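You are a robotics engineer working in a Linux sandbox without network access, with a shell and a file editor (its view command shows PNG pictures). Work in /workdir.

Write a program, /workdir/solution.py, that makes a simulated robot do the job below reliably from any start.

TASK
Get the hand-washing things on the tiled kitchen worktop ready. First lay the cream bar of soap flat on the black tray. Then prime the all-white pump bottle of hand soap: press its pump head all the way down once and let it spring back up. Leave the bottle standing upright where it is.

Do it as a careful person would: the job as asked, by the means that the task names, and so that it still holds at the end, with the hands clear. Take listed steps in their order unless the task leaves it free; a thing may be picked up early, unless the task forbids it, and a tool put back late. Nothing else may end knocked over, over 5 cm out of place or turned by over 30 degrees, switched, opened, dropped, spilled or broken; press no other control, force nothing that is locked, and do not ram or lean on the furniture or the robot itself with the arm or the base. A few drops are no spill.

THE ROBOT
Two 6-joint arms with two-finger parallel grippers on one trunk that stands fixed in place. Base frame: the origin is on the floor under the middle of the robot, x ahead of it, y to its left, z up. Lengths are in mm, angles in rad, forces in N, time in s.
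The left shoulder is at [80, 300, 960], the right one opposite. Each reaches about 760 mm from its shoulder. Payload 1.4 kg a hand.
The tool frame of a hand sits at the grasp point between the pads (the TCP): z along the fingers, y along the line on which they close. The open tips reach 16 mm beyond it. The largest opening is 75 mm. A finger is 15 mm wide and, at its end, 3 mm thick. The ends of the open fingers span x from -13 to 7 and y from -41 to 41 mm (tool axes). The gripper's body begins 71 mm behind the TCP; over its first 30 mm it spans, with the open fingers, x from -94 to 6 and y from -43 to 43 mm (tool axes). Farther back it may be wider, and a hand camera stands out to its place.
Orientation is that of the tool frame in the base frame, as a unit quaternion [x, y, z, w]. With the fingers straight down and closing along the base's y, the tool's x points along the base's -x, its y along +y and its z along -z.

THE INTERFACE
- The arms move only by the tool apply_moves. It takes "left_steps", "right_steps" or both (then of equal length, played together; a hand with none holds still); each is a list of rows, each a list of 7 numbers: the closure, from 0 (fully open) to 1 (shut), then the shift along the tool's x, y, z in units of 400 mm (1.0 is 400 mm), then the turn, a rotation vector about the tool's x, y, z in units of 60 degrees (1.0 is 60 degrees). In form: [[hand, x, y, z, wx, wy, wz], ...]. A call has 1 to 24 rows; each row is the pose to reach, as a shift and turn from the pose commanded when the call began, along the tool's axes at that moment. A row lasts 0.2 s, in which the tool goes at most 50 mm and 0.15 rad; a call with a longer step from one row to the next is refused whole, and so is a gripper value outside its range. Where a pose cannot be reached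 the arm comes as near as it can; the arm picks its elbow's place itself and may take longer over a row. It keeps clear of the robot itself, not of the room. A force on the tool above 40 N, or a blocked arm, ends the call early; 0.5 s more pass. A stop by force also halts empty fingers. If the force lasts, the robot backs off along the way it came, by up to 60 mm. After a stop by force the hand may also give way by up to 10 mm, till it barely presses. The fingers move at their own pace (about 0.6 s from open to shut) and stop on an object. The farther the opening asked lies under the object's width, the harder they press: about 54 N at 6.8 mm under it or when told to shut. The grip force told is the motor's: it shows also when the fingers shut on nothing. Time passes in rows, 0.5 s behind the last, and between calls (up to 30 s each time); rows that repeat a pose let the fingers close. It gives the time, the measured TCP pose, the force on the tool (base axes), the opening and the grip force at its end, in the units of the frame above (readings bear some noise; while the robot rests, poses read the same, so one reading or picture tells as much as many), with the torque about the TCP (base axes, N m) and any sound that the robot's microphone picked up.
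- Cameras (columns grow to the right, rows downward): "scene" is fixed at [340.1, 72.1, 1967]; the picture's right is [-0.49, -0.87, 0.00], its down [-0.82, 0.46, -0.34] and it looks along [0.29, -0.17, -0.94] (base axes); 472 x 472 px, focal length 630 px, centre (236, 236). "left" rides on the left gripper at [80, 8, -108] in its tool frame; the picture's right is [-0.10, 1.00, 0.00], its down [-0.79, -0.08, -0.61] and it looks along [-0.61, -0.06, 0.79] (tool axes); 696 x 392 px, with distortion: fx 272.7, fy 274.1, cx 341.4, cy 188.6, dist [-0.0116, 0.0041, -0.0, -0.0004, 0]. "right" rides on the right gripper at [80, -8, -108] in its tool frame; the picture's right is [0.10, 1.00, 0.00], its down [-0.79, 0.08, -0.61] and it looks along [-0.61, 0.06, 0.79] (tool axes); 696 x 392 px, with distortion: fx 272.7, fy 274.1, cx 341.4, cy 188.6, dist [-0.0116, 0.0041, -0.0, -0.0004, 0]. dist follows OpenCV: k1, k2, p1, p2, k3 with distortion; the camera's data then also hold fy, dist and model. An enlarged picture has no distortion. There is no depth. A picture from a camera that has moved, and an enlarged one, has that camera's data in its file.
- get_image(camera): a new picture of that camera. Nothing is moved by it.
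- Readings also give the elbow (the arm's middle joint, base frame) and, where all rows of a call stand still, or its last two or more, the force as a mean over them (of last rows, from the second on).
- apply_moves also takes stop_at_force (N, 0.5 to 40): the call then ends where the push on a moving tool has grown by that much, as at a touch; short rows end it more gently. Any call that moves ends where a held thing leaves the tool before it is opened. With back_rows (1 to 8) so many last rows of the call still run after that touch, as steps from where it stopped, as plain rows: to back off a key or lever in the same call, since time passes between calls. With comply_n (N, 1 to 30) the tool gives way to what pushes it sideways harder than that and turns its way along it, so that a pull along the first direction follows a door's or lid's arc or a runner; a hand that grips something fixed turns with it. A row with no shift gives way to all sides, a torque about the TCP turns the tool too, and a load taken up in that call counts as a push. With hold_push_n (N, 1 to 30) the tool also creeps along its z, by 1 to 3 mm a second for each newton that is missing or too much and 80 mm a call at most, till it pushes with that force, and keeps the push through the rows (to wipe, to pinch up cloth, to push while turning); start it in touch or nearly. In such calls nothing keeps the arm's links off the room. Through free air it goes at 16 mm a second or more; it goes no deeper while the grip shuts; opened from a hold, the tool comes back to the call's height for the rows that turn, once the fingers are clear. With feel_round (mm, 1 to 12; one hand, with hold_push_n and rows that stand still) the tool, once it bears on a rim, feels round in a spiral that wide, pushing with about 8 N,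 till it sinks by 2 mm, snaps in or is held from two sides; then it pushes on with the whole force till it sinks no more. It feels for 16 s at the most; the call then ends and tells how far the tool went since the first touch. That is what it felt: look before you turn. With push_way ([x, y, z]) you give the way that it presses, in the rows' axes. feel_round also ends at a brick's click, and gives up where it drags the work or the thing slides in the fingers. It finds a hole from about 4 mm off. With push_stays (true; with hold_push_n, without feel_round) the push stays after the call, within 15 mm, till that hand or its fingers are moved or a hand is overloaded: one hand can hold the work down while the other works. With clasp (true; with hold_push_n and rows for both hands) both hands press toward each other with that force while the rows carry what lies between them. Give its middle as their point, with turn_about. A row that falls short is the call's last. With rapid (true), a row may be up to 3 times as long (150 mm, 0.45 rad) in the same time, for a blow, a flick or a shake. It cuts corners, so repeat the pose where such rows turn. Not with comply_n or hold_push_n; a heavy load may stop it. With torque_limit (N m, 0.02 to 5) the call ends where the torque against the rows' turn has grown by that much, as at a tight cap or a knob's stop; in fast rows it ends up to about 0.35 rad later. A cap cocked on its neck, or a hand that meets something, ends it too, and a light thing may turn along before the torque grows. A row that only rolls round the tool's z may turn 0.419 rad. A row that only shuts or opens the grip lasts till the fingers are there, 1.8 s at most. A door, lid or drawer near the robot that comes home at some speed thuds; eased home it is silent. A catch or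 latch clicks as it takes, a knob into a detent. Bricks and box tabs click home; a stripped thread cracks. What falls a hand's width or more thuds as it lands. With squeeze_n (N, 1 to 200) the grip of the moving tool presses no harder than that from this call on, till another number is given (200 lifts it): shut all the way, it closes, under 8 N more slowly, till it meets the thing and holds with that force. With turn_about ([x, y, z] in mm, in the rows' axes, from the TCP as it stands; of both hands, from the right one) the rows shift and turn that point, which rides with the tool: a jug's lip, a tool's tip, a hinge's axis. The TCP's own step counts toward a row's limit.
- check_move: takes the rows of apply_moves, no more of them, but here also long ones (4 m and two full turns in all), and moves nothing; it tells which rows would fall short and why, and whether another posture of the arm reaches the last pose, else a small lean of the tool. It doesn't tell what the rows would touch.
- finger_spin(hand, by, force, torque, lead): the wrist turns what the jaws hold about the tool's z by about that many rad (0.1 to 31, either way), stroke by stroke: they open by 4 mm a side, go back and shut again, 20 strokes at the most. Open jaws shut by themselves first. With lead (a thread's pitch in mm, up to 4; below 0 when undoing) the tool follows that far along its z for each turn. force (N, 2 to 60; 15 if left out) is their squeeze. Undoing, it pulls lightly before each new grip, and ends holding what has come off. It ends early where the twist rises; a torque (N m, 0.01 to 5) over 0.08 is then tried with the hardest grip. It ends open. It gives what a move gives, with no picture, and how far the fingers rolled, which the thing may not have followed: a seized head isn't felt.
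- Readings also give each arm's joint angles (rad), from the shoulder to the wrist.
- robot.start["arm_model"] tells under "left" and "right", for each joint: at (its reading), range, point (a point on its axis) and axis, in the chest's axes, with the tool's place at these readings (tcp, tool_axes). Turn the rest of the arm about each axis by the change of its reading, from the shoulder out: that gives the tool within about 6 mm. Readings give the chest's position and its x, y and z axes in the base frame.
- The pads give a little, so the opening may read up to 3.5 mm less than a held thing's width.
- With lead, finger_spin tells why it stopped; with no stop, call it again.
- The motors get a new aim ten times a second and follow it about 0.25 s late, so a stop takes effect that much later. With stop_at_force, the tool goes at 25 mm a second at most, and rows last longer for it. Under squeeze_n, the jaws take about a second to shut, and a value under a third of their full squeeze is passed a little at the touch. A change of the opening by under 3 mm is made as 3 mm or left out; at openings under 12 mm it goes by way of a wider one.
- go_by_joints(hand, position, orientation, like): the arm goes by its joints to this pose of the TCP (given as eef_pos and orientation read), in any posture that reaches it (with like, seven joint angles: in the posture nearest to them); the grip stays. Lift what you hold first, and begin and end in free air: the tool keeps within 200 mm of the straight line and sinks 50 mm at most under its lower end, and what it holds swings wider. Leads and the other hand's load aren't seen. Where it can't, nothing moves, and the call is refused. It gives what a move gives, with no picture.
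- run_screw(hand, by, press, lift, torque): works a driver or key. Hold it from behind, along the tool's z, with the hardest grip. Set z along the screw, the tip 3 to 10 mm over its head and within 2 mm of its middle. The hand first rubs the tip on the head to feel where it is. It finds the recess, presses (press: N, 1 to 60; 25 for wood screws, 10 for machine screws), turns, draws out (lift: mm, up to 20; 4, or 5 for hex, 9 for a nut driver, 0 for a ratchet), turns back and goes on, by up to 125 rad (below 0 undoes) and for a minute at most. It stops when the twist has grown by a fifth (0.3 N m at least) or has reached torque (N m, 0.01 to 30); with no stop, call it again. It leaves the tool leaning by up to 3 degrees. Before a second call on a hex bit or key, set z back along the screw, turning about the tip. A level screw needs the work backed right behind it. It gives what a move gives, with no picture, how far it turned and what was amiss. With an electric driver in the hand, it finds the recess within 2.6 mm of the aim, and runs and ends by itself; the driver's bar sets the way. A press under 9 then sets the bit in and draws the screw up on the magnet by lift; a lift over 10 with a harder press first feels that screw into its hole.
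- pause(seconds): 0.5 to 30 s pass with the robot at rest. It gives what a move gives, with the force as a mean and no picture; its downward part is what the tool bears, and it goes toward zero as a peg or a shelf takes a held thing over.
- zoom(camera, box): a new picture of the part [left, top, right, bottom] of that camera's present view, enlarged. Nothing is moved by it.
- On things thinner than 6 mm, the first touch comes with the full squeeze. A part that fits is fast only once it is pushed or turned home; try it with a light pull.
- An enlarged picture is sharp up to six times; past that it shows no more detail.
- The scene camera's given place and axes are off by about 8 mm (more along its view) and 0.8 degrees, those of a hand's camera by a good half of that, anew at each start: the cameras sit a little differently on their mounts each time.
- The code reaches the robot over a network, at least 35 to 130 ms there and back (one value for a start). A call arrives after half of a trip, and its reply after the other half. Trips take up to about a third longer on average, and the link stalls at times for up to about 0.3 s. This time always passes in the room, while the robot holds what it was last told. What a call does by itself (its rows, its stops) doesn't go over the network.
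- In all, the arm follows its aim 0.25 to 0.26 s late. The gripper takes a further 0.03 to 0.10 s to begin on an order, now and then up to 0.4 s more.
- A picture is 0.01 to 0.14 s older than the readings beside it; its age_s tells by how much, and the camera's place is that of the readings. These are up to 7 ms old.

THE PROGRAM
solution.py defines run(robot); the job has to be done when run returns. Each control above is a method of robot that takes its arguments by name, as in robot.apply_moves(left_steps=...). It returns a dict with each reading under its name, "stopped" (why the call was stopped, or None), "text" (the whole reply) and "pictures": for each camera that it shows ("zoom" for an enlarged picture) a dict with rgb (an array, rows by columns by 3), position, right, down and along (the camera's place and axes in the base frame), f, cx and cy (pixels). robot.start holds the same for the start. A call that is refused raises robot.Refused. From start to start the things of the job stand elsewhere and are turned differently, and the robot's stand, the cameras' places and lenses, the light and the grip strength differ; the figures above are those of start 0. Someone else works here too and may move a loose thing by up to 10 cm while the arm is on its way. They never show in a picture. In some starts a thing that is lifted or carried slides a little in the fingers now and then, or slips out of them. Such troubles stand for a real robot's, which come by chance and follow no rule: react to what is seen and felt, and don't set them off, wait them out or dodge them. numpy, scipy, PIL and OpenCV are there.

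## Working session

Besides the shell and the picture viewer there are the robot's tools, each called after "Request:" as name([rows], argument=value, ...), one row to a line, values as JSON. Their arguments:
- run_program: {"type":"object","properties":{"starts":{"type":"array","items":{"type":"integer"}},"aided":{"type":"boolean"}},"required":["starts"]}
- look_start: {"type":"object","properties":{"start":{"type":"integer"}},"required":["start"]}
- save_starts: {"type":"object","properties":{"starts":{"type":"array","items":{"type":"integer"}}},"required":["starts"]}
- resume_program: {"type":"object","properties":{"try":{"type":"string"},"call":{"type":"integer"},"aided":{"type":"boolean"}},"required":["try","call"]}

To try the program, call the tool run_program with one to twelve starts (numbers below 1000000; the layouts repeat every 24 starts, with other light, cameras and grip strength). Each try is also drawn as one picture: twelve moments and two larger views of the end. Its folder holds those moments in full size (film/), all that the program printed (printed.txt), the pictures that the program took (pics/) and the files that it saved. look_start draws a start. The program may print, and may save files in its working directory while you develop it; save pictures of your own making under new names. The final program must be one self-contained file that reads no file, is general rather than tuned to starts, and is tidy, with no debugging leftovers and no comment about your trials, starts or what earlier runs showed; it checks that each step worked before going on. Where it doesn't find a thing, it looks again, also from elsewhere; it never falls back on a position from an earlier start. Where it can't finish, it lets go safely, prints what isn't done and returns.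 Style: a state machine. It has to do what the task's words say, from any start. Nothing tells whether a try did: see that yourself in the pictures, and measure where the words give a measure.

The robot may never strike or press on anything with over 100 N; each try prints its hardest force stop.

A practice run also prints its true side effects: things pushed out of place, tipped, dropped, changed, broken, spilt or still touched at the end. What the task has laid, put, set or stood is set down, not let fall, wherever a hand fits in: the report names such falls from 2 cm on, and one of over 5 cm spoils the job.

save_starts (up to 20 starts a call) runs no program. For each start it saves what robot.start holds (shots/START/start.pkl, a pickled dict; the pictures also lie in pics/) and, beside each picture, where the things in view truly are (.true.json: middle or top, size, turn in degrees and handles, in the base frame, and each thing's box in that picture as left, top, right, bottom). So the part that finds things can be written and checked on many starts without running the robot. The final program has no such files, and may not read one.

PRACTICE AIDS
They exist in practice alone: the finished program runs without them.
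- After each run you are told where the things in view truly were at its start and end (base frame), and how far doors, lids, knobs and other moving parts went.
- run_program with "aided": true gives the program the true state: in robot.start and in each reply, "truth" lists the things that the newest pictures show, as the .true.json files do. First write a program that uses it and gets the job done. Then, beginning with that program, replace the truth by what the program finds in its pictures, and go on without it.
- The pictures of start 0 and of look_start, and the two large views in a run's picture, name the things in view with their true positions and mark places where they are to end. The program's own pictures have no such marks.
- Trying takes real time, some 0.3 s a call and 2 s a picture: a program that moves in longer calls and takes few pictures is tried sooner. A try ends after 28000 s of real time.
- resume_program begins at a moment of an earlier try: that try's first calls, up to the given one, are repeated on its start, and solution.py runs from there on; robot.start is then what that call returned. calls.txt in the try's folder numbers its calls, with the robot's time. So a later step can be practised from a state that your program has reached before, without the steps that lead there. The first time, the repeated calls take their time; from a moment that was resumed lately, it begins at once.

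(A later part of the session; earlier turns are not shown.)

```bash
cd /workdir; wc -l runs/00[3-9]*/solution.py runs/01[0-2]*/solution.py runs/01[5-9]*/solution.py runs/02[01]*/solution.py | grep -v total | awk '{print $1,$2}' | tr '\n' ';'; echo; for r in 009_start0 010_start0 012_start0 019_start0 020_start0 021_start0; do echo "== $r"; grep -il "soap" runs/$r/solution.py; done; cat runs/019_start0/solution.py | cut -c1-200; grep -E "^M|^  *M|top" runs/019_start0/trace.txt runs/020_start0/trace.txt runs/021_start0/trace.txt| cut -c1-200 | head
```

```text
36 runs/003_start0/solution.py;16 runs/004_start0/solution.py;14 runs/005_start0/solution.py;32 runs/006_start0/solution.py;24 runs/007_start0/solution.py;24 runs/007_start17/solution.py;24 runs/007_start22/solution.py;20 runs/008_start0/solution.py;16 runs/009_start0/solution.py;25 runs/010_start0/solution.py;29 runs/011_start0/solution.py;30 runs/012_start0/solution.py;5 runs/015_start0/solution.py;5 runs/015_start2/solution.py;16 runs/016_start0/solution.py;26 runs/017_start0/solution.py;26 runs/017_start3/solution.py;5 runs/018_start0/solution.py;5 runs/018_start2/solution.py;5 runs/018_start3/solution.py;15 runs/019_start0/solution.py;15 runs/019_start2/solution.py;19 runs/020_start0/solution.py;30 runs/021_start0/solution.py;
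== 009_start0
== 010_start0
runs/010_start0/solution.py
== 012_start0
runs/012_start0/solution.py
== 019_start0
== 020_start0
== 021_start0
import sys
sys.path.insert(0,'/workdir')
import dev,pickle
from main import *
def exp(robot):
    J=Job(robot); J.prepare(); J.survey(); J.calibrate()
    a=J.arm=J.arms[1]; K=a.kinematics; rng=np.random.default_rng(1)
    for b,z,tilt,sw in ((30,960,45,0),(25,1020,52,0),(33,990,40,-25),(22,970,50,25)):
        for bend in ((80,55,38,25,14) if sw==0 else (60,35,16))[::1 if z in(960,990) else -1]:
            r=np.arange(420,800,.5)[:,None]; P=poses_at(K.base*[1,1,0]+r*level(b*DEG)+z*UP,(b+sw)*DEG,tilt*DEG)
            p=P[np.abs(a.joints(P)[:,2]-K.STRAIGHT-bend*DEG).argmin()]
            if J.layout.clearance(a,p,hand_balls(75))<25: continue
            a.move(*find_route(a,J.layout,p)); a.look(J.tiles)
def run(robot):
    dev.run(robot,exp)
```

```bash
cd /workdir; cat runs/012_start0/solution.py | cut -c1-240; cat runs/012_start0/printed.txt runs/012_start0/*.txt 2>/dev/null | grep -v " s " | cut -c1-200 | head -40; ls runs/012_start0
```

```text
import sys
sys.path.insert(0,'/workdir')
from xp import *
def run(robot):
    x=X(robot); h='right'
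    x.shift(h,[0,0,100],cl=1)
    def rep(r):
        say(extra(r)); x.img(h); say('   pump',truth(x.last,'hand soap pump')['now'],truth(x.last,'hand soap bottle'))
    for t,off in((82,[20,-15,-24]),(66,[13,-16,-19])):
        pump=np.array([727.8,-136.7,1057])+off
        az=azim(h,pump); R=pose(az,t); u=np.array([np.cos(np.radians(az)),np.sin(np.radians(az)),0])
        b=0 if t>70 else 12
        x.go(h,pump-u*150+[0,0,50],R)
        x.move(h,pump-u*b+[0,0,30],R,step=15,hold=2)
        x.move(h,pump-u*b+[0,0,3],R,step=5,hold=2); x.img(h)
        F=[3,6,9,12,15,18]+list(range(19,37))
        rows=pressrows(x,h,F,drop=np.minimum(13,np.array(F)))
        r=x.up('A',robot.apply_moves(right_steps=rows),h); rep(r)
        for f,w in zip(F,rows): say(f,np.linalg.norm(w[1:4])*400,np.linalg.norm(w[4:])*np.pi/3) if f>20 else 0
        x.shift(h,[0,0,40]); x.shift(h,-u*120)
    x.go(h,[400,-300,1000],pose(0,30))
    h='left'; x.shift(h,[0,0,100],cl=1)
    for F in(3.5,8,14):
        x.img('scene'); c=np.array(truth(x.last,'bar of soap')['centre'])+[-9,7,16]
        az=azim(h,c); R=pose(az,47); tip=np.array([4,0,16.]); u=np.array([np.cos(np.radians(az)),np.sin(np.radians(az)),0])
        x.go(h,c+[0,0,50]-R@tip,R); x.move(h,c+[0,0,25]-R@tip,R,hold=2); x.move(h,c+[0,0,7]-R@tip,R,step=5,hold=2); x.img(h)
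        it=[(u*0,F*k/5) for k in range(1,6)]+[(-u*k*3.,F) for k in range(1,13)]+[(-u*36,F*k/5) for k in (5,4,3,2,1,0)]
        x.up('B',robot.apply_moves(left_steps=pathrows(x,h,it)),h); x.img(h); say(F,truth(x.last,'bar of soap'))
        x.shift(h,[0,0,60]); x.go(h,[450,250,1000],pose(0,30))
    x.save()
move None 1.4 [398.1, -302.2, 982.3] tilt 0.4 F [-3.9, 0.3, -3.4]  op 0.0 []
go None 2.8 [602.9, -183.1, 1080.3] tilt 81.7 F [7.7, 1.2, 0.3]  op 0.0 []
move None 5.7 [746.2, -152.7, 1076.5] tilt 83.1 F [0.5, -0.4, 1.2] [-5.22, -1.08, -0.42] op 0.0 []
move None 8.5 [745.6, -152.2, 1038.8] tilt 82.3 F [-0.7, -0.3, 1.6] [0.44, -0.24, 2.37] op 0.0 []
A stopped in row 11 (right hand): the arm was blocked (hand on something outside); the commanded pose is now the measured one 11.3 [752.3, -149.7, 1032.3] tilt 85.9 F [-4.6, -1.6, 2.4]  op 0.0 []
['stopped in row 11 (right hand): the arm was blocked (hand on something outside); the commanded pose is now the measured one']
   pump 2.1 {'name': 'hand soap bottle', 'centre': [739.0, -153.0, 959.0], 'size': [50.0, 50.0, 144.0], 'yaw': -4.0, 'tilt': 5, 'foot_top_z': [885.0, 1033.0]}
21 299.63057454815555 0.8228400108360286
22 311.83330583313926 0.8620230695173353
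23 323.8671075998446 0.9012061281984519
24 335.72754813692956 0.9403891868793756
25 347.4102751654105 0.9795722455601025
26 358.9110180221339 1.0187553042406299
27 370.2255898409073 1.0579383629209538
28 381.3498897291018 1.097121421601071
29 392.279904938302 1.136304480280979
30 403.0117130281383 1.1754875389606734
31 413.54148402286125 1.2146705976401517
32 423.865482560572 1.2538536563194091
33 433.98007003528784 1.2930367149984427
34 443.8817067322753 1.3322197736772494
35 453.56695395727826 1.3714028323558238
36 463.032476160482 1.4105858910341647
move None 12.3 [750.0, -149.5, 1040.5] tilt 79.7 F [-5.9, -1.2, -3.2]  op 0.0 []
move None 13.7 [630.7, -175.5, 1038.0] tilt 78.4 F [4.2, 0.9, 0.8]  op 0.0 []
go None 14.7 [595.7, -182.9, 1080.9] tilt 65.7 F [4.9, 0.9, 0.5]  op 0.0 []
move stopped in row 11 (right hand): the arm was blocked; the commanded pose is now the measured one 17.7 [713.6, -158.1, 1050.9] tilt 62.6 F [8.1, 1.8, 1.0]  op 0.0 ['right hand out of reach, approac
move stopped in row 6 (right hand): the arm was blocked; the commanded pose is now the measured one 20.0 [731.4, -153.9, 1081.0] tilt 70.8 F [5.4, 1.5, 1.7] [0.3, 0.12, 1.13] op 0.0 []
A stopped in row 24 (right hand): the arm was blocked (hand on something outside); the commanded pose is now the measured one 25.9 [653.1, -171.2, 881.1] tilt 35.3 F [0.6, -0.3, 0.1]  op 0.0 []
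['stopped in row 24 (right hand): the arm was blocked (hand on something outside); the commanded pose is now the measured one']
   pump -0.0 {'name': 'hand soap bottle', 'centre': [730.0, -154.0, 957.0], 'size': [50.0, 50.0, 144.0], 'yaw': -4.0, 'tilt': 0, 'foot_top_z': [885.0, 1029.0]}
21 263.2748721606561 0.764576000046295
22 273.683692064552 0.8009631823263185
23 283.92762407293867 0.8373503646208017
24 294.00349975582736 0.8737375469288544
25 303.90821946400376 0.9101247292495773
26 313.63875381857287 0.9465119115820619
27 323.19214521517495 0.9828990939253907
28 332.5655093397605 1.0192862762786328
29 341.75603669393416 1.0556734586408487
calls.txt
film
film.png
log.pkl
pics
printed.txt
solution.py
trace.txt
```

```bash
cd /workdir && ls && wc -l parts/*.py && cat build.sh && cat tools/sol_dev.py && cat parts/p1_base.py
```

```text
__pycache__
build.sh
dev.py
kin.py
main.py
parts
pics
reg.py
runs
shots
solution.py
start0
tools
view
xp.py
  213 parts/p1_base.py
  308 parts/p2_vision.py
  127 parts/p3_tiles.py
  231 parts/p4_arm.py
  381 parts/p5_plan.py
  465 parts/p6_job.py
 1725 total
cd /workdir && cat parts/p*.py > main.py
import sys
sys.path.insert(0,'/workdir')
import dev
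def run(robot):
    dev.run(robot)
"""Lay the bar of soap flat on the tray, then prime the pump bottle with one full stroke.

Places are kept in the frame of the overhead camera. Each arm is tied to that frame by
finding the worktop's tile pattern in its own camera. Lengths are in mm, angles in rad.
"""
import copy
import itertools
from dataclasses import dataclass

import cv2
import numpy as np
from scipy.optimize import least_squares, minimize
from scipy.spatial.transform import Rotation

DEG = np.pi / 180
UP = np.array([0.0, 0.0, 1.0])

# The worktop and the things on it.
TOP = 880.0
FRONT = 520.0
BACK = 1000.0
SOAP_HALF = np.array([37.5, 24.0])
SOAP_HEIGHT = 24.0
SOAP_CORNER = 10.0
SOAP_WEIGHT = 0.8
TRAY_HALF = np.array([150.0, 100.0])
TRAY_CORNER = 18.0
TRAY_FLOOR = TOP + 5
TRAY_RIM = TOP + 18
TRAY_WALL = 6.0
BOTTLE_HALF = np.array([25.0, 25.0])
BOTTLE_HEIGHT = 120.0
PUMP_HEIGHT = 172.0
PUMP_RADIUS = 11.5
SPOUT = 45.0
PUMP_STROKE = 13.0
HEAD = TRAY_FLOOR + PUMP_HEIGHT
TOUCH_FORCE = 2.5
PRESS_FORCE = 27.0
PRESS_OPENING = 8.0

# The arm: links from the shoulder to the wrist, and places in the tool frame.
LINKS = np.array([[0.0, 0.0, 264.0], [-60.0, 0.0, 245.0], [0.0, 0.0, 74.0]])
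SHOULDER = np.array([20.0, 0.0, 0.0])
WRIST_TO_TCP = np.array([44.0, 0.0, 166.0])
STIFFNESS = np.array([80e3, 80e3, 80e3, 10e3, 10e3, 10e3])  # N mm / rad
PLAY = np.radians([0.15, 1.0, 0.3, 0.4, 0.2, 0.2])  # how far friction keeps a joint behind its aim
LEAST_BEND = 0.28  # a straighter arm truly reaches no farther, and strays from its readings
WRIST_GIVE = 0.45  # a joint that stays farther from its aim counts as blocked
TIP = np.array([3.0, 0.0, 16.0])
UNDERSIDE = 7.0  # the x of the fingers' flat side
OPENING = 75.0


class Trouble(Exception):
    """A step did not work out."""


class NotInSight(Trouble):
    """A thing was not found."""


# ---------------------------------------------------------------- geometry

def turn(axis, angle):
    """Rotation matrices about the x (0), y (1) or z (2) axis."""
    angle = np.asarray(angle, float)
    i, j = (axis + 1) % 3, (axis + 2) % 3
    R = np.zeros(angle.shape + (3, 3))
    R[..., axis, axis] = 1
    R[..., i, i] = R[..., j, j] = np.cos(angle)
    R[..., j, i] = np.sin(angle)
    R[..., i, j] = -np.sin(angle)
    return R


def apply(R, v):
    return np.einsum('...ij,...j->...i', R, v)


def transposed(R):
    return np.swapaxes(R, -1, -2)


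def matrix(rotvec):
    rotvec = np.asarray(rotvec, float)
    return Rotation.from_rotvec(rotvec.reshape(-1, 3)).as_matrix().reshape(rotvec.shape + (3,))


def rotvec(R):
    return Rotation.from_matrix(R.reshape(-1, 3, 3)).as_rotvec().reshape(R.shape[:-1])


def attitude(heading, tilt, roll=0.0):
    """Tool axes for fingers that lean by tilt from straight down toward heading."""
    return turn(2, heading) @ turn(1, np.pi - np.asarray(tilt)) @ turn(2, roll)


def level(heading):
    """The level unit vector with this heading."""
    heading = np.asarray(heading, float)
    return np.stack([np.cos(heading), np.sin(heading), 0 * heading], -1)


def half_turns(angle):
    """The angle less whole half turns, between -90 and 90 degrees."""
    return (angle + np.pi / 2) % np.pi - np.pi / 2


def combinations(*values):
    """All combinations of the values, as one flat array for each."""
    return [a.ravel() for a in np.meshgrid(*values, indexing='ij')]


def local(place, points):
    """Level coordinates of points along and across a thing at place = (x, y, yaw)."""
    place = np.asarray(place, float)
    d = points[..., :2] - place[..., :2]
    c, s = np.cos(place[..., 2]), np.sin(place[..., 2])
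    return np.stack([c * d[..., 0] + s * d[..., 1], c * d[..., 1] - s * d[..., 0]], -1)


def placed(place, points):
    """Points given relative to a thing at place = (x, y, yaw), in the base frame."""
    place = np.asarray(place, float)
    return apply(turn(2, place[..., 2]), points) + place * [1, 1, 0]


def outside(uv, half, corner):
    """Signed distance from a rectangle with rounded corners."""
    d = np.abs(uv) - half + corner
    return np.linalg.norm(np.maximum(d, 0), axis=-1) + np.minimum(d.max(-1), 0) - corner


def outline(half, corner, z=0.0, steps=4):
    """Corner points of a level rectangle with rounded corners."""
    arcs = []
    for k, sign in enumerate(([1, 1], [-1, 1], [-1, -1], [1, -1])):
        arc = corner * level((k + np.linspace(0, 1, steps)) * np.pi / 2)
        arcs.append(arc + np.r_[(half - corner) * sign, z])
    return np.concatenate(arcs)


class Kinematics:
    """Closed-form model of one arm; all joint angles are zero when it points straight up."""
    JOINTS = [0, 1, 3, 4, 5, 6]
    ZERO = np.array([0, 0, 0, 0, np.pi / 2, 0])
    STRAIGHT = np.arctan2(-LINKS[1, 0], LINKS[1, 2])

    def __init__(self, start, hand):
        model = start['arm_model'][hand]
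        mirror = np.sign(model['axis'][0][2])
        self.sign = np.array([mirror, 1, 1, 1, mirror, mirror])
        self.base = np.r_[model['point'][0][:2], model['point'][1][2]] + start['chest position']
        ends = [self.angles(end) for end in np.transpose(model['range'])]
        self.low, self.high = np.min(ends, 0), np.max(ends, 0)
        self.low[2] = self.STRAIGHT + LEAST_BEND

    def angles(self, readings):
        return (np.asarray(readings)[self.JOINTS] - self.ZERO) * self.sign

    def chain(self, q):
        """Tool place and axes, and a point on each joint's axis with its direction."""
        yaw = turn(2, q[..., 0])
        points = [np.broadcast_to(self.base, q.shape[:-1] + (3,)), self.base + yaw @ SHOULDER]
        for link, pitch in zip(LINKS, np.moveaxis(np.cumsum(q[..., 1:4], -1), -1, 0)):
            frame = yaw @ turn(1, pitch)
            points.append(points[-1] + frame @ link)
        R = frame @ turn(0, q[..., 4]) @ turn(2, q[..., 5])
        axes = [yaw[..., 2]] + 3 * [yaw[..., 1]] + [frame[..., 0], R[..., 2]]
        return points[-1] + R @ WRIST_TO_TCP, R, np.stack(points + points[-1:], -2), np.stack(axes, -2)

    def forward(self, q):
        return self.chain(q)[:2]

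    def jacobian(self, q, point=np.zeros(3)):
        p, R, points, axes = self.chain(q)
        lever = (p + apply(R, point))[..., None, :] - points
        return transposed(np.concatenate([np.cross(axes, lever), axes], -1))

    def inverse(self, p, R):
        """Joint angles for a tool pose, with the elbow up; straight where it is too far."""
        wrist = p - R @ WRIST_TO_TCP - self.base
        yaw = np.arctan2(wrist[..., 1], wrist[..., 0])
        M = turn(2, -yaw) @ R
        pitch = np.arctan2(M[..., 0, 2], M[..., 2, 2]) % (2 * np.pi)
        swing = -np.arcsin(np.clip(M[..., 1, 2], -1, 1))
        roll = np.arctan2(M[..., 1, 0], M[..., 1, 1])
        out = np.hypot(wrist[..., 0], wrist[..., 1]) - SHOULDER[0] - LINKS[2, 2] * np.sin(pitch)
        rise = wrist[..., 2] - LINKS[2, 2] * np.cos(pitch)
        upper, fore = np.linalg.norm(LINKS[:2], axis=1)
        bend = np.arccos(np.clip((out ** 2 + rise ** 2 - upper ** 2 - fore ** 2) / (2 * upper * fore), -1, 1))
        shoulder = np.arctan2(out, rise) - np.arctan2(fore * np.sin(bend), upper + fore * np.cos(bend))
        elbow = bend + self.STRAIGHT
        return np.stack([yaw, shoulder, elbow, pitch - shoulder - elbow, swing, roll], -1)

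    def bent(self, q):
        """The posture with the elbow kept from straight and the hand's height and attitude as they are."""
        return q + np.multiply.outer(np.maximum(self.low[2] - q[..., 2], 0), [0, -0.49, 1, -0.51, 0, 0])

    def give(self, q, force, point=TIP):
        """How far the soft joints' aims have to lead for this point of the hand to push upward with this force."""
        return self.jacobian(q, point)[..., 2, :] * np.asarray(force)[..., None] / STIFFNESS

    def slack(self, q):
        """How far the joints are from their limits."""
        return np.minimum(q - self.low, self.high - q).min(-1)

    def bearing(self, p):
        return np.arctan2(p[..., 1] - self.base[1], p[..., 0] - self.base[0])

    def distance(self, p):
        return np.linalg.norm(p[..., :2] - self.base[:2], axis=-1)
```

```bash
cd /workdir && cat parts/p4_arm.py
```

```text
# ---------------------------------------------------------------- moving an arm

# The hand as balls (x, y, z, radius) in the tool frame; a finger's y counts from its pad.
FINGER_BALLS = np.array([[3, 1, 13, 3], [2, 2, 3, 4.5], [0, 3, -8, 6], [-1, 4, -20, 7], [-2, 8, -35, 8],
                         [-6, 1, 9, 3], [-3, 13, -52, 9], [-3, 17, -66, 9], [-17, 2, -4, 4], [-30, 4, -22, 6],
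                         [-52, 8, -42, 8], [-75, 14, -62, 12]])
BODY_BALLS = np.r_[np.transpose(combinations([-86, -44, -2], [-35, 0, 35], [-79], [9])),
                   np.transpose(combinations([-82, -6], [-32, 32], [-97], [13])),
                   [[80, -10, -108, 19], [80, 10, -108, 19], [55, 0, -115, 14], [28, 0, -118, 15],
                    [-44, 0, -125, 36], [-44, 0, -166, 40]]]
FOREARM_RADIUS = 39.0
LEEWAY = 12.0


def hand_balls(opening):
    fingers = [(FINGER_BALLS + [0, opening / 2, 0, 0]) * [1, side, 1, 1] for side in (1, -1)]
    return np.vstack(fingers + [BODY_BALLS])


def line(poses, steps):
    """Poses along straight legs through the given ones, without the first."""
    poses = np.asarray(poses, float)
    shares = np.linspace(0, 1, steps + 1)[1:, None]
    return np.concatenate([a + (b - a) * shares for a, b in zip(poses[:-1], poses[1:])])


def tool_frame(pose):
    """Place and axes of the tool for a pose: the fingertip's x, y, z, then heading, tilt and roll."""
    R = attitude(pose[..., 3], pose[..., 4], pose[..., 5])
    return pose[..., :3] - R @ TIP, R


def raised(pose, height):
    return pose + np.multiply.outer(height, [0, 0, 1, 0, 0, 0])


class Calibration:
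    """How an arm truly stands: offsets of its six joints and its base, which vary with posture."""
    STEADY = np.r_[np.radians([1.2, 1.0, 1.2, 3.5, 2.5, 2.5]), 16, 16, 4] ** 2
    VARYING = np.r_[np.full(3, 0.4 * DEG), np.full(3, 0.8 * DEG), 1.5, 1.5, 1] ** 2
    NOISE = np.r_[0.8, 0.8, 0.8, np.full(3, 0.4 * DEG)] ** 2
    REACH = 0.7

    def __init__(self, kinematics):
        self.kinematics = kinematics
        self.postures, self.frames, self.weights = np.zeros((0, 6)), [], np.zeros((0, 9))

    def covariance(self, q):
        likeness = np.exp(-((q[..., None, :] - self.postures) ** 2).sum(-1) / (2 * self.REACH ** 2))
        return self.STEADY + likeness[..., None] * self.VARYING

    def offsets(self, q):
        return (self.covariance(q) * self.weights).sum(-2)

    def frame(self, q):
        """The true place and axes of the tool at these joint readings."""
        offsets = self.offsets(q)
        p, R = self.kinematics.forward(q + offsets[..., :6])
        return p + offsets[..., 6:], R

    def readings(self, p, R):
        """The joint readings at which the tool is truly at this place."""
        q = self.kinematics.inverse(p, R)
        for _ in range(3):
            offsets = self.offsets(q)
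            q = self.kinematics.inverse(p - offsets[..., 6:], R) - offsets[..., :6]
        return q

    def learn(self, q, p, R):
        """Take in that the tool was seen at this place with these joint readings."""
        self.postures, self.weights = np.vstack([self.postures, q]), np.vstack([self.weights, np.zeros(9)])
        self.frames.append((p, R))
        n = len(self.frames)
        seen_p, seen_R = map(np.array, zip(*self.frames))
        for _ in range(3):
            offsets = self.offsets(self.postures)
            p, R = self.frame(self.postures)
            H = np.dstack([self.kinematics.jacobian(self.postures + offsets[:, :6]), np.tile(np.eye(6, 3), (n, 1, 1))])
            misses = np.c_[seen_p - p, rotvec(seen_R @ transposed(R))] + apply(H, offsets)
            gram = np.einsum('iak,ijk,jbk->iajb', H, self.covariance(self.postures), H).reshape(6 * n, 6 * n)
            shares = np.linalg.solve(gram + np.diag(np.tile(self.NOISE, n)), misses.ravel())
            self.weights = apply(transposed(H), shares.reshape(n, 6))


class Arm:
    """One arm with its gripper and camera. Its poses are true ones, in the overhead camera's frame."""

    def __init__(self, robot, hand):
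        self.robot, self.hand = robot, hand
        self.kinematics = Kinematics(robot.start, hand)
        self.calibration = Calibration(self.kinematics)
        self.closure = self.load = 0.0
        self.note(robot.start)
        self.aim = self.q
        p, R = self.kinematics.forward(self.q)
        view = View(robot.start['pictures'][hand])
        self.first_view = view.moved(R.T @ (view.p - p), R.T @ view.R)
        self.camera_place = self.first_view.p
        outward = np.sign(self.kinematics.base[1]) * 10 * DEG
        self.home = np.r_[self.kinematics.base[:2] + 320 * level(outward)[:2], 985, outward, 35 * DEG, 0]

    def note(self, reply):
        self.q = self.kinematics.angles(reply[self.hand + '_joint angles'])
        self.opening = reply[self.hand + '_opening']

    def pose(self):
        p, R = self.calibration.frame(self.q)
        return np.r_[p + R @ TIP, np.arctan2(R[1, 2], R[0, 2]), np.arccos(-R[2, 2]), np.arctan2(R[2, 1], -R[2, 0])]

    def base_offset(self):
        return self.calibration.offsets(self.q)[6:]

    def joints(self, pose):
        """The true joint angles for these poses."""
        p, R = tool_frame(pose)
        return self.kinematics.inverse(p - self.base_offset(), R)

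    def readings(self, pose):
        return self.kinematics.bent(self.calibration.readings(*tool_frame(pose)))

    def holds_soap(self):
        return self.closure == 1 and 2 * SOAP_HALF[1] - 8 < self.opening < 2 * SOAP_HALF[1] + 12

    def balls(self):
        """The arm and what it holds as generous balls (x, y, z, radius)."""
        p, R, joints, _ = self.kinematics.chain(self.q + self.calibration.offsets(self.q)[:6])
        links, hand = line(joints[1:5], 6), hand_balls(self.opening)
        if self.holds_soap():
            hand = np.r_[hand, [[*TIP, 40]]]
        return np.c_[np.r_[links, p + hand[:, :3] @ R.T] + self.base_offset(),
                     np.r_[np.full(len(links), 50), hand[:, 3] + 10]]

    def send(self, aims, **options):
        """Play one row for each set of joint aims. Gives why the robot stopped, or None."""
        for first in range(0, len(aims), 24):
            p0, R0 = self.kinematics.forward(self.aim)
            part = self.kinematics.bent(aims[first:first + 24])
            p, R = self.kinematics.forward(part)
            rows = np.c_[np.full(len(p), self.closure), (p - p0) @ R0 / 400, rotvec(R0.T @ R) / (60 * DEG)]
            reply = self.robot.apply_moves(**{self.hand + '_steps': rows.tolist()}, **options)
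            self.note(reply)
            self.aim = self.q if reply['stopped'] else part[-1]
            if reply['stopped']:
                return reply['stopped']
        return None

    def follow(self, aims, stride):
        """Go through these joint aims: at most stride mm a row, slowly near full reach, gently at both ends."""
        aims = self.kinematics.bent(np.vstack([self.aim, aims]))
        p, R = self.kinematics.forward(aims)
        lengths = np.max([np.linalg.norm(np.diff(p, axis=0), axis=1),
                          330 * np.linalg.norm(rotvec(transposed(R[:-1]) @ R[1:]), axis=1),
                          160 * np.abs(np.diff(aims, axis=0)).max(1),
                          10 * stride * np.abs(np.diff(1 / (aims[:, 2] - Kinematics.STRAIGHT)))], 0)
        way = np.r_[0, np.cumsum(lengths + 1e-6)]
        strides = np.r_[0.5, np.ones(int(way[-1] / stride)), 0.5]
        marks = np.r_[np.cumsum(strides) / strides.sum(), 1] * way[-1]
        stopped = self.send(np.transpose([np.interp(marks, way, joint) for joint in aims.T]))
        if stopped:
            raise Trouble(f'the {self.hand} arm {stopped}')

    def move(self, *poses, stride=30):
        """Move along straight legs through these poses; the aims lead by the joints' friction and load."""
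        goals = self.readings(line([self.pose(), *poses], max(32 // len(poses), 2)))
        lead, aims = self.aim - self.q - self.kinematics.give(self.q, self.load), []
        for goal, step in zip(goals, np.diff([self.q, *goals], axis=0)):
            lead = np.clip(lead + 3 * step, -PLAY, PLAY)
            aims.append(goal + lead)
        self.follow(aims + self.kinematics.give(goals, self.load), stride)

    def settle(self, pose, tolerance=2.0):
        """Shift the aim until the fingertip has come to rest at this pose."""
        goal = self.readings(pose)
        for _ in range(5):
            if np.linalg.norm(self.kinematics.jacobian(goal, TIP)[:3] @ (goal - self.q)) < tolerance:
                break
            self.follow([self.aim + goal - self.q], 10)

    def rise(self, pose):
        """Lift the hand to this pose above it, and make sure that it has come off what it lay on."""
        self.move(pose, stride=8)
        for _ in range(6):
            if self.pose()[2] > pose[2] - 8:
                return
            self.follow([self.aim + self.readings(pose) - self.q], 8)
        raise Trouble(f'the {self.hand} hand does not rise')

    def go_home(self):
        """Go the last stretch to the home pose by the joints, which also fixes the aim anew."""
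        p, R = tool_frame(self.home)
        self.note(self.robot.go_by_joints(hand=self.hand, position=p.tolist(),
                                          orientation=Rotation.from_matrix(R).as_quat().tolist()))
        self.aim = self.kinematics.inverse(p, R)

    def grip(self, closure):
        self.closure = closure
        self.send(np.tile(self.aim, (5, 1)))
        self.load = SOAP_WEIGHT * self.holds_soap()

    def let_go(self):
        """Open the fingers a little if they grip anything."""
        if self.closure == 1 and self.opening > 2:
            self.grip(max(1 - (self.opening + LEEWAY) / OPENING, 0))
        self.load = 0.0

    def picture(self):
        """What the hand's camera sees, placed where the arm is thought to be."""
        p, R = self.calibration.frame(self.q)
        view = View(self.robot.get_image(camera=self.hand)['pictures'][self.hand])
        return view.moved(p + R @ self.camera_place, R @ self.first_view.R)

    def find_fingers(self):
        """Correct the camera's place on the hand by where it sees the open fingers."""
        view = self.picture().moved(self.first_view.p, self.first_view.R)
        offset, merit = finger_offset([self.first_view, view])
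        if merit > 0.3:
            self.camera_place = self.first_view.p - offset

    def look(self, tiles):
        """A picture from the hand, and whether its tiles told where the hand truly is."""
        p, R = self.calibration.frame(self.q)
        fingers = hand_balls(self.opening)[:2 * len(FINGER_BALLS)]
        expected = self.picture().behind(np.c_[p + fingers[:, :3] @ R.T, fingers[:, 3] + 3])
        view = tiles.locate(expected)
        if view is None:
            return expected, False
        R = view.R @ self.first_view.R.T
        self.calibration.learn(self.q, view.p - R @ self.camera_place, R)
        return view, True
```

```bash
cd /workdir && cat parts/p5_plan.py
```

```text
# ---------------------------------------------------------------- keeping clear

def both(a, b):
    """Signed distance from a solid bounded by two distances that stand square to each other."""
    return np.hypot(np.maximum(a, 0), np.maximum(b, 0)) + np.minimum(np.maximum(a, b), 0)


@dataclass
class Layout:
    """Where the things are, each as (x, y, yaw), and the height of what the soap lies on."""
    tray: np.ndarray
    bottle: np.ndarray
    soap: np.ndarray = None
    soap_base: float = TOP

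    def off_tray(self, points):
        return outside(local(self.tray, points), TRAY_HALF, TRAY_CORNER)

    def off_bottle(self, points):
        return outside(local(self.bottle, points), BOTTLE_HALF, 7)

    def gap(self, points, touching=()):
        """How far these points are from all things but those named, less a margin for each."""
        z = points[..., 2]
        tray, axis = self.off_tray(points), np.linalg.norm(points[..., :2] - self.bottle[:2], axis=-1)
        gaps = {'top': both(FRONT - 20 - points[..., 0], z - TOP) - 1,
                'floor': both(tray, z - TRAY_FLOOR) - 1,
                'rim': both(np.abs(tray + 3) - 3, z - TRAY_RIM) - 2,
                'bottle': both(self.off_bottle(points), z - TRAY_FLOOR - BOTTLE_HEIGHT - 10) - 10,
                'pump': both(axis - SPOUT - 4, np.abs(z - HEAD + 15) - 15) - 8}
        if self.soap is not None:
            gaps['soap'] = both(outside(local(self.soap, points), SOAP_HALF - 9, 1),
                                np.abs(z - self.soap_base - SOAP_HEIGHT / 2) - 3) - 9 - 4
        return np.min([gap for name, gap in gaps.items() if name not in touching], 0)

    def clearance(self, arm, poses, balls, touching=()):
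        """The least gap of the hand and the forearm in each of these poses."""
        p, R, joints, _ = arm.kinematics.chain(arm.joints(poses))
        shares = np.linspace(0.4, 1, 4)[:, None]
        forearm = joints[..., 2:3, :] * (1 - shares) + joints[..., 3:4, :] * shares
        centres = np.concatenate([p[..., None, :] + balls[:, :3] @ transposed(R), forearm], -2) + arm.base_offset()
        return (self.gap(centres, touching) - np.r_[balls[:, 3], np.full(4, FOREARM_RADIUS)]).min(-1)


def soap_outline(places):
    corners = outline(SOAP_HALF, SOAP_CORNER, steps=3)
    return placed(np.asarray(places)[..., None, :], np.r_[corners, (corners[2::3] + np.roll(corners[::3], -1, 0)) / 2])


def strain(arm, poses):
    """A cost for poses near the end of the arm's reach; infinite beyond it."""
    slack = arm.kinematics.slack(arm.joints(poses))
    return np.where(slack > 0.08, 12 * np.maximum(0.3 - slack, 0), np.inf)


def cheapest(costs, further):
    """The index and total of the least cost, with further(indices) added to it; or (None, inf)."""
    order = np.argsort(costs)[:np.isfinite(costs).sum()]
    best, least = None, np.inf
    for first in range(0, len(order), 200):
        batch = order[first:first + 200]
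        if costs[batch[0]] >= least:
            break
        totals = costs[batch] + further(batch)
        if totals.min() < least:
            best, least = batch[totals.argmin()], totals.min()
    return best, least


def crowding(clearance, wanted):
    return np.where(clearance >= 0, 3 * np.maximum(1 - clearance / wanted, 0), np.inf)


def withdrawn(arm, pose, distance, height):
    """The pose drawn in toward the shoulder to at most this distance, and at least this high."""
    back = np.maximum(arm.kinematics.distance(pose) - distance, 0) * level(arm.kinematics.bearing(pose))
    return np.r_[pose[:2] - back[:2], max(pose[2], height), pose[3:]]


def find_route(arm, layout, goal):
    """Poses that lead the empty hand to the goal, well clear of everything."""
    start, balls = arm.pose(), hand_balls(arm.opening)
    routes = []
    for distance in (800, 620, 540, 470, 400):
        for rise in (0, 25, 60, 120):
            ends = [withdrawn(arm, pose, distance, pose[2] + rise) for pose in (start, goal)]
            for middle in ([], [np.r_[ends[0][:2], max(start[2], goal[2]) + rise, ends[0][3:]]]):
                routes.append([ends[0], *middle, ends[1], goal])
    best, least = None, np.inf
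    for route in routes:
        poses = line([start, *route], 14)
        apart = np.min([np.linalg.norm(poses[:, :3] - end[:3], axis=1) for end in (start, goal)], 0)
        lack = np.maximum(np.minimum(0.5 * apart, 30) - layout.clearance(arm, poses, balls), 0).max()
        length = np.linalg.norm(np.diff([start, *route], axis=0)[:, :3], axis=1).sum()
        if arm.kinematics.slack(arm.joints(poses[apart > 10])).min(initial=1) > 0 and lack + length / 100 < least:
            best, least = route, lack + length / 100
    if best is None:
        raise Trouble(f'there is no way for the {arm.hand} arm')
    return best


# ---------------------------------------------------------------- planning the moves

def poses_at(points, heading, tilt, roll=0.0):
    return np.stack(np.broadcast_arrays(*np.moveaxis(points, -1, 0), heading, tilt, roll), -1)


def plan_lookouts(arm):
    """Poses before the worktop's edge from which the hand's camera looks over it."""
    bearings = np.sign(arm.kinematics.base[1]) * np.radians([5, -20, -45])
    tips = arm.kinematics.base * [1, 1, 0] + (FRONT - 70 - arm.kinematics.base[0]) * level(bearings) / np.cos(bearings / 1.6)[:, None]
    return poses_at(tips + (TOP + 130) * UP, bearings, 20 * DEG)


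def plan_survey(arm, layout, tiles):
    """Poses well clear of everything from which the hand's camera sees many tiles, the best first."""
    bearing, distance, tilt = combinations(np.arange(-45, 46, 5) * DEG, np.arange(500, 621, 20), np.radians([25, 35]))
    tips = arm.kinematics.base * [1, 1, 0] + distance[:, None] * level(bearing) + (TOP + 75) * UP
    poses = poses_at(tips, bearing, tilt)
    poses = poses[(strain(arm, poses) == 0) & (layout.clearance(arm, poses, hand_balls(OPENING)) > 45)]
    points = tiles.points[::12, ::12].reshape(-1, 3)
    points = points[tiles.room(points) > 15]
    counts = []
    for p, R in zip(*tool_frame(poses)):
        view = arm.first_view.moved(p + R @ arm.camera_place, R @ arm.first_view.R)
        counts.append(tiles.in_sight(view, points).sum())
    return poses[np.argsort(counts)[::-1]]


@dataclass
class Hold:
    """How the soap is held: the fingers' tilt, and their tips' place along it and above its underside."""
    tilt: float
    along: float
    cost: float
    height: float = 5.0

    def poses(self, places, base, skew=0.0, lean=0.0):
        """The poses that hold the soap at these places; their yaw points away from the arm."""
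        tips = placed(places, np.array([self.along, 0, self.height])) + np.multiply.outer(base, UP)
        return poses_at(tips, places[..., 2] + skew, self.tilt + lean)


HOLDS = [Hold(36 * DEG, -3, 0), Hold(28 * DEG, -3, 0), Hold(42 * DEG, -4, 0.5), Hold(20 * DEG, -2, 1),
         Hold(46 * DEG, -8, 2), Hold(48 * DEG, -14, 4), Hold(49 * DEG, -19, 7)]


def drawn_back(poses, distance):
    """The poses drawn back along the fingers."""
    back = -distance * tool_frame(poses)[1][..., 2]
    return poses + np.concatenate([back, 0 * back], -1)


def plan_grasp(arm, layout, hold):
    """The pose in which this arm takes the soap with this hold, and its cost."""
    bearing = arm.kinematics.bearing(layout.soap)
    skew, rise = combinations(np.radians([0, -6, 6, -12, 12]), [0, 3, 6, 10, 14])
    place = np.r_[layout.soap[:2], bearing + half_turns(layout.soap[2] - bearing)]
    poses = hold.poses(np.tile(place, (len(skew), 1)), layout.soap_base + rise, skew)
    balls = hand_balls(OPENING)

    def further(k):
        gaps = [layout.clearance(arm, drawn_back(poses[k], back), balls, ['soap']) for back in (0, 20, 50)]
        return crowding(np.min(gaps, 0), 1)

    costs = hold.cost + (skew / (7 * DEG)) ** 2 + rise + strain(arm, poses)
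    on_rim = np.ptp(np.sign(layout.off_tray(soap_outline(place)) + 3)) > 0
    best, cost = cheapest(np.where(on_rim | (rise <= 3), costs, np.inf), further)
    return (None if best is None else poses[best]), cost


def plan_put(arm, layout, hold, places, base, costs):
    """The best of these places to lay the held soap down at: the pose, the place and the cost."""
    options = [(0, 0), (0, 3), (4, 0), (4, 4), (7, 5), (9, 9)]
    lean, rise = np.repeat(options, len(places), 0).T
    places, costs = np.tile(places, (len(options), 1)), np.tile(costs, len(options))
    poses = hold.poses(places, base + rise, lean=lean * DEG)
    balls = hand_balls(2 * SOAP_HALF[1] + LEEWAY - 1)

    def further(k):
        gaps = [layout.clearance(arm, moved, balls, ['soap', 'floor'])
                for moved in (poses[k], raised(poses[k], 30), drawn_back(poses[k], 50))]
        return crowding(np.min(gaps, 0), 3)

    best, cost = cheapest(costs + 0.7 * lean + 0.5 * rise + strain(arm, poses), further)
    return (None, None, cost) if best is None else (poses[best], places[best], cost)


def places_before(arm, points, turns):
    """Soap places at these points, turned by each of these angles from the arm's bearing."""
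    yaws = arm.kinematics.bearing(points)[:, None] + turns
    return np.c_[np.repeat(points[:, :2], len(turns), 0), yaws.ravel()]


def plan_put_on_tray(arm, layout, hold):
    points = placed(layout.tray, np.transpose(combinations(np.arange(-117, 118, 6), np.arange(-66, 67, 4), [0])))
    places = places_before(arm, points[arm.kinematics.distance(points) < 750], np.arange(-40, 41, 10) * DEG)
    edges = soap_outline(places)
    inside = -layout.off_tray(edges).max(-1, initial=-np.inf) - TRAY_WALL
    apart = layout.off_bottle(edges).min(-1, initial=np.inf)
    costs = np.maximum(20 - inside, 0) ** 2 / 25 + np.maximum(40 - apart, 0) ** 2 / 130
    costs += np.linalg.norm(places[:, :2] - layout.soap[:2], axis=1) / 200
    usable = (inside > 2) & (apart > 6)
    return plan_put(arm, layout, hold, places[usable], TRAY_FLOOR, costs[usable])


class Handiness:
    """Judges how well the soap lies for being taken: in mm beyond an easy reach, so less is better."""
    TURNS = np.arange(0, 91, 5) * DEG

    def __init__(self, arms, layout, tiles):
        self.arms, self.layout, self.tiles = arms, layout, tiles
        tray_costs = [min(hold.cost + plan_put_on_tray(arm, layout, hold)[2] for hold in HOLDS[2::2]) for arm in arms]
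        if not np.isfinite(min(tray_costs)):
            raise Trouble('no place on the tray is within reach')
        self.placers = [arm for arm, cost in zip(arms, tray_costs) if cost <= min(tray_costs) + 6]
        kinematics, distances = arms[0].kinematics, np.arange(350, 760, 2.0)
        turns, distance = np.meshgrid(self.TURNS, distances, indexing='ij')
        places = np.dstack([kinematics.base[0] + distance, kinematics.base[1] + 0 * distance, turns])
        slack = kinematics.slack(kinematics.inverse(*tool_frame(HOLDS[4].poses(places, TOP))))
        self.reach = np.where(slack > 0.14, distance, distances[0]).max(1)

    def overreach(self, arm, places):
        """A bad turn counts no more than the one push that mends it, and less while the soap is far off."""
        beyond = arm.kinematics.distance(places) - self.reach[0]
        turned = np.abs(half_turns(places[..., 2] - arm.kinematics.bearing(places)))
        lost = self.reach[0] - np.interp(turned, self.TURNS, self.reach)
        far = np.maximum(beyond, 0)
        return np.minimum(beyond + lost, far + 25 + lost / 10) * (far == 0) + (far > 0) * (
            far + np.minimum(lost, 25 + lost / 10) * np.maximum(1 - far / 70, 0.3))

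    def room(self, places):
        """How far the soap lies from the tray and from the ends of the tiles."""
        edges = soap_outline(places)
        return np.minimum(self.tiles.room(edges), self.layout.off_tray(edges)).min(-1)

    def __call__(self, places, arms):
        costs = [np.maximum(self.overreach(arm, places), -35) + 12 * (arm not in self.placers) for arm in arms]
        beside_tray = self.layout.off_tray(soap_outline(places)).min(-1)
        return np.min(costs, 0) + np.maximum(25 - beside_tray, 0)


def plan_put_on_tiles(arm, layout, hold, handiness):
    """A place on the tiles from which an arm that reaches the tray can take the soap."""
    points = np.transpose(combinations(np.arange(FRONT + 30, 700, 10), np.arange(-330, 330, 10), [0]))
    places = places_before(arm, points, np.arange(-60, 61, 10) * DEG)
    room = handiness.room(places)
    places, room = places[room > 8], room[room > 8]
    costs = (handiness(places, handiness.placers) + 35) / 5 + np.maximum(25 - room, 0) / 5
    return plan_put(arm, layout, hold, places, TOP, costs + np.linalg.norm(places[:, :2] - layout.soap[:2], axis=1) / 200)


PUSH_STEP = 3.0
PUSH_ATTITUDES = [(32, 0, 0), (42, 0, 0), (49, 0, 1), (56, 45, 3), (56, -45, 3), (62, 65, 5), (62, -65, 5),
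                  (68, 85, 8), (68, -85, 8)]  # tilt, roll, cost


def footprint(poses):
    """The shut fingers as discs at the soap's height: centres and radii."""
    p, R = tool_frame(poses)
    balls = hand_balls(0)[np.r_[0:6, len(FINGER_BALLS):len(FINGER_BALLS) + 6]]
    centres = p[..., None, :] + balls[:, :3] @ transposed(R)
    over = np.maximum(np.abs(centres[..., 2] - TOP - SOAP_HEIGHT / 2) - 3, 0)
    square = (balls[:, 3] + 9) ** 2 - over ** 2
    return centres[..., :2], np.where(square > 0, np.sqrt(np.abs(square)) - 9, -1000)


def slide(soap, centres, radii, ways, friction, steps):
    """The soap's places, step by step, while discs push it slowly along these ways."""
    gyration = 26.0
    places, n = np.tile(soap, (len(ways), 1)), np.arange(len(ways))
    course = []
    for step in range(1, steps + 1):
        uv = local(places[:, None], centres + step * PUSH_STEP * ways[:, None])
        depths = radii - outside(uv, SOAP_HALF, SOAP_CORNER)
        deepest = depths.argmax(1)
        uv, depth = uv[n, deepest], np.maximum(depths[n, deepest], 0)
        core = np.clip(uv, SOAP_CORNER - SOAP_HALF, SOAP_HALF - SOAP_CORNER)
        normal = (core - uv) / (np.linalg.norm(core - uv, axis=1, keepdims=True) + 1e-9)
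        tangent = normal[:, ::-1] * [-1, 1]
        lever = (core - SOAP_CORNER * normal)[:, ::-1] * [-1, 1] / gyration
        way = local(places * [0, 0, 1], ways)
        stuck = way - lever * ((lever * way).sum(1) / (1 + (lever ** 2).sum(1)))[:, None]
        slant = (stuck * tangent).sum(1) / np.maximum((stuck * normal).sum(1), 1e-6)
        force = normal + np.clip(slant, -friction, friction)[:, None] * tangent
        twist = (lever * force).sum(1)
        amount = depth / np.maximum(1 + twist * (lever * normal).sum(1), 0.3)
        places = places + amount[:, None] * np.c_[local(places * [0, 0, -1], force), twist / gyration]
        course.append(places)
    return np.stack(course, 1)


def plan_push(arm, layout, handiness):
    """The push with shut fingers that leaves the soap handiest: first pose, last pose and cost."""
    steps, soap = 36, layout.soap
    angle, aside, kind = combinations(np.arange(0, 360, 15) * DEG, np.arange(-42, 43, 6.0), range(len(PUSH_ATTITUDES)))
    tilt, roll, costs = np.array(PUSH_ATTITUDES, float)[kind].T
    ways = level(angle)
    poses = poses_at(np.r_[soap[:2], TOP + 9] + aside[:, None] * level(angle + np.pi / 2),
                     arm.kinematics.bearing(soap), tilt * DEG, roll * DEG)

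    centres, radii = footprint(poses)
    backs = np.arange(90, -20, -2.0)
    touches = np.array([(outside(local(soap, centres - back * ways[:, None, :2]), SOAP_HALF, SOAP_CORNER)
                         - radii).min(1) < 9 for back in backs])
    poses[:, :3] -= (backs[touches.argmax(0)] + 2)[:, None] * ways
    usable = touches.any(0) & np.isfinite(strain(arm, poses))
    poses, ways, costs = poses[usable], ways[usable], costs[usable]
    if not usable.any():
        return None, None, np.inf

    lengths = PUSH_STEP * np.arange(1, steps + 1)
    ends = poses[:, None] + lengths[:, None] * np.c_[ways, 0 * ways][:, None]
    costs = (costs[:, None] + 0.06 * lengths
             + np.maximum.accumulate(strain(arm, ends), 1)) / 2
    centres, radii = footprint(poses)
    least_room = min(handiness.room(soap) - 1, 10)
    trials = [(0.2, 3), (0.2, -3), (0.6, 3), (0.6, -3)]
    for friction, miss in trials:
        course = slide(soap, centres + miss * ways[:, None, 1::-1] * [-1, 1], radii, ways[:, :2], friction, steps)
        cramped = np.maximum.accumulate(np.maximum(least_room - handiness.room(course), 0), 1)
        idle = np.maximum(18 - np.linalg.norm((course - soap) * [1, 1, 40], axis=-1), 0)
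        costs = costs + (handiness(course, handiness.arms) + 10 * cramped + 3 * idle) / len(trials)

    def further(k):
        first, last, balls = poses[k // steps], ends.reshape(-1, 6)[k], hand_balls(0)
        gaps = [layout.clearance(arm, pose, balls, touching)
                for pose, touching in ((first, []), ((first + last) / 2, ['soap']), (last, ['soap']))]
        return crowding(np.min(gaps, 0), 3) + strain(arm, raised(first, 30)) + strain(arm, raised(last, 30))

    best, cost = cheapest(costs.ravel(), further)
    return (None, None, cost) if best is None else (poses[best // steps], ends.reshape(-1, 6)[best], cost)


def carry_route(arm, layout, hold, goal):
    """Poses that carry the soap low over the worktop to above the goal, round the bottle."""
    start = arm.pose()
    body = np.transpose(combinations([-25, 0, 25], [-12, 12], [12])) - [hold.along, 0, hold.height]
    balls = np.r_[hand_balls(2 * SOAP_HALF[1]), np.c_[body @ attitude(0, hold.tilt) + TIP, np.full(6, 13)]]
    best, least = None, np.inf
    for bow, share in itertools.product((0, 25, 50, 80, 120), (0.5, 0.25, 0.75, 1)):
        middle = start + (goal - start) * share
        route = [withdrawn(arm, middle, arm.kinematics.distance(middle) - bow, goal[2]), goal]
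        poses = line([start, *route], 16)
        lack = np.maximum(8 - layout.clearance(arm, poses, balls, ['soap', 'top', 'floor', 'rim']), 0).max()
        cost = lack + max(FRONT + 10 - poses[:, 0].min(), 0) / 10 + bow / 50
        if cost < least:
            best, least = route, cost
    return best


def press_force(arm, q, contact):
    """The force to press with: as much as any pump needs, as far as the soft wrist can give it."""
    return np.minimum(PRESS_FORCE, WRIST_GIVE / np.abs(arm.kinematics.give(q, 1.0, contact)[..., 3]))


def plan_press(arm, layout, head):
    """The pose with the fingers lying flat across the pump head, and its cost.

    The nearer the wrist is to the pump, the harder the hand can press; so the fingers reach
    well past the head, and come from the side if the arm is long enough for that.
    """
    swing, tilt, beyond = combinations(np.arange(-55, 56, 5), np.arange(88, 97, 2), np.arange(0, 39, 2))
    contact = np.c_[np.full(len(tilt), UNDERSIDE), 0 * tilt, TIP[2] - beyond]
    heading = arm.kinematics.bearing(head) + swing * DEG
    poses = poses_at(head + apply(attitude(heading, tilt * DEG), TIP - contact), heading, tilt * DEG)
    poses = raised(poses, PUMP_RADIUS * np.abs(tilt - 90) * DEG)
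    weak = (PRESS_FORCE - press_force(arm, arm.joints(poses), contact)) ** 2 / 7
    costs = weak + (swing / 50) ** 2 + ((tilt - 88) / 6) ** 2 + ((beyond - 30) / 16) ** 2
    costs += strain(arm, raised(poses, 8))
    balls = hand_balls(PRESS_OPENING)

    def further(k):
        stops = raised(poses[k], -PUMP_STROKE), raised(drawn_back(poses[k], 110), 15)
        gaps = [layout.clearance(arm, stop, balls, ['pump']) for stop in stops]
        return crowding(np.min(gaps, 0), 15) + strain(arm, stops[1])

    best, cost = cheapest(costs, further)
    return (None if best is None else poses[best]), cost
```

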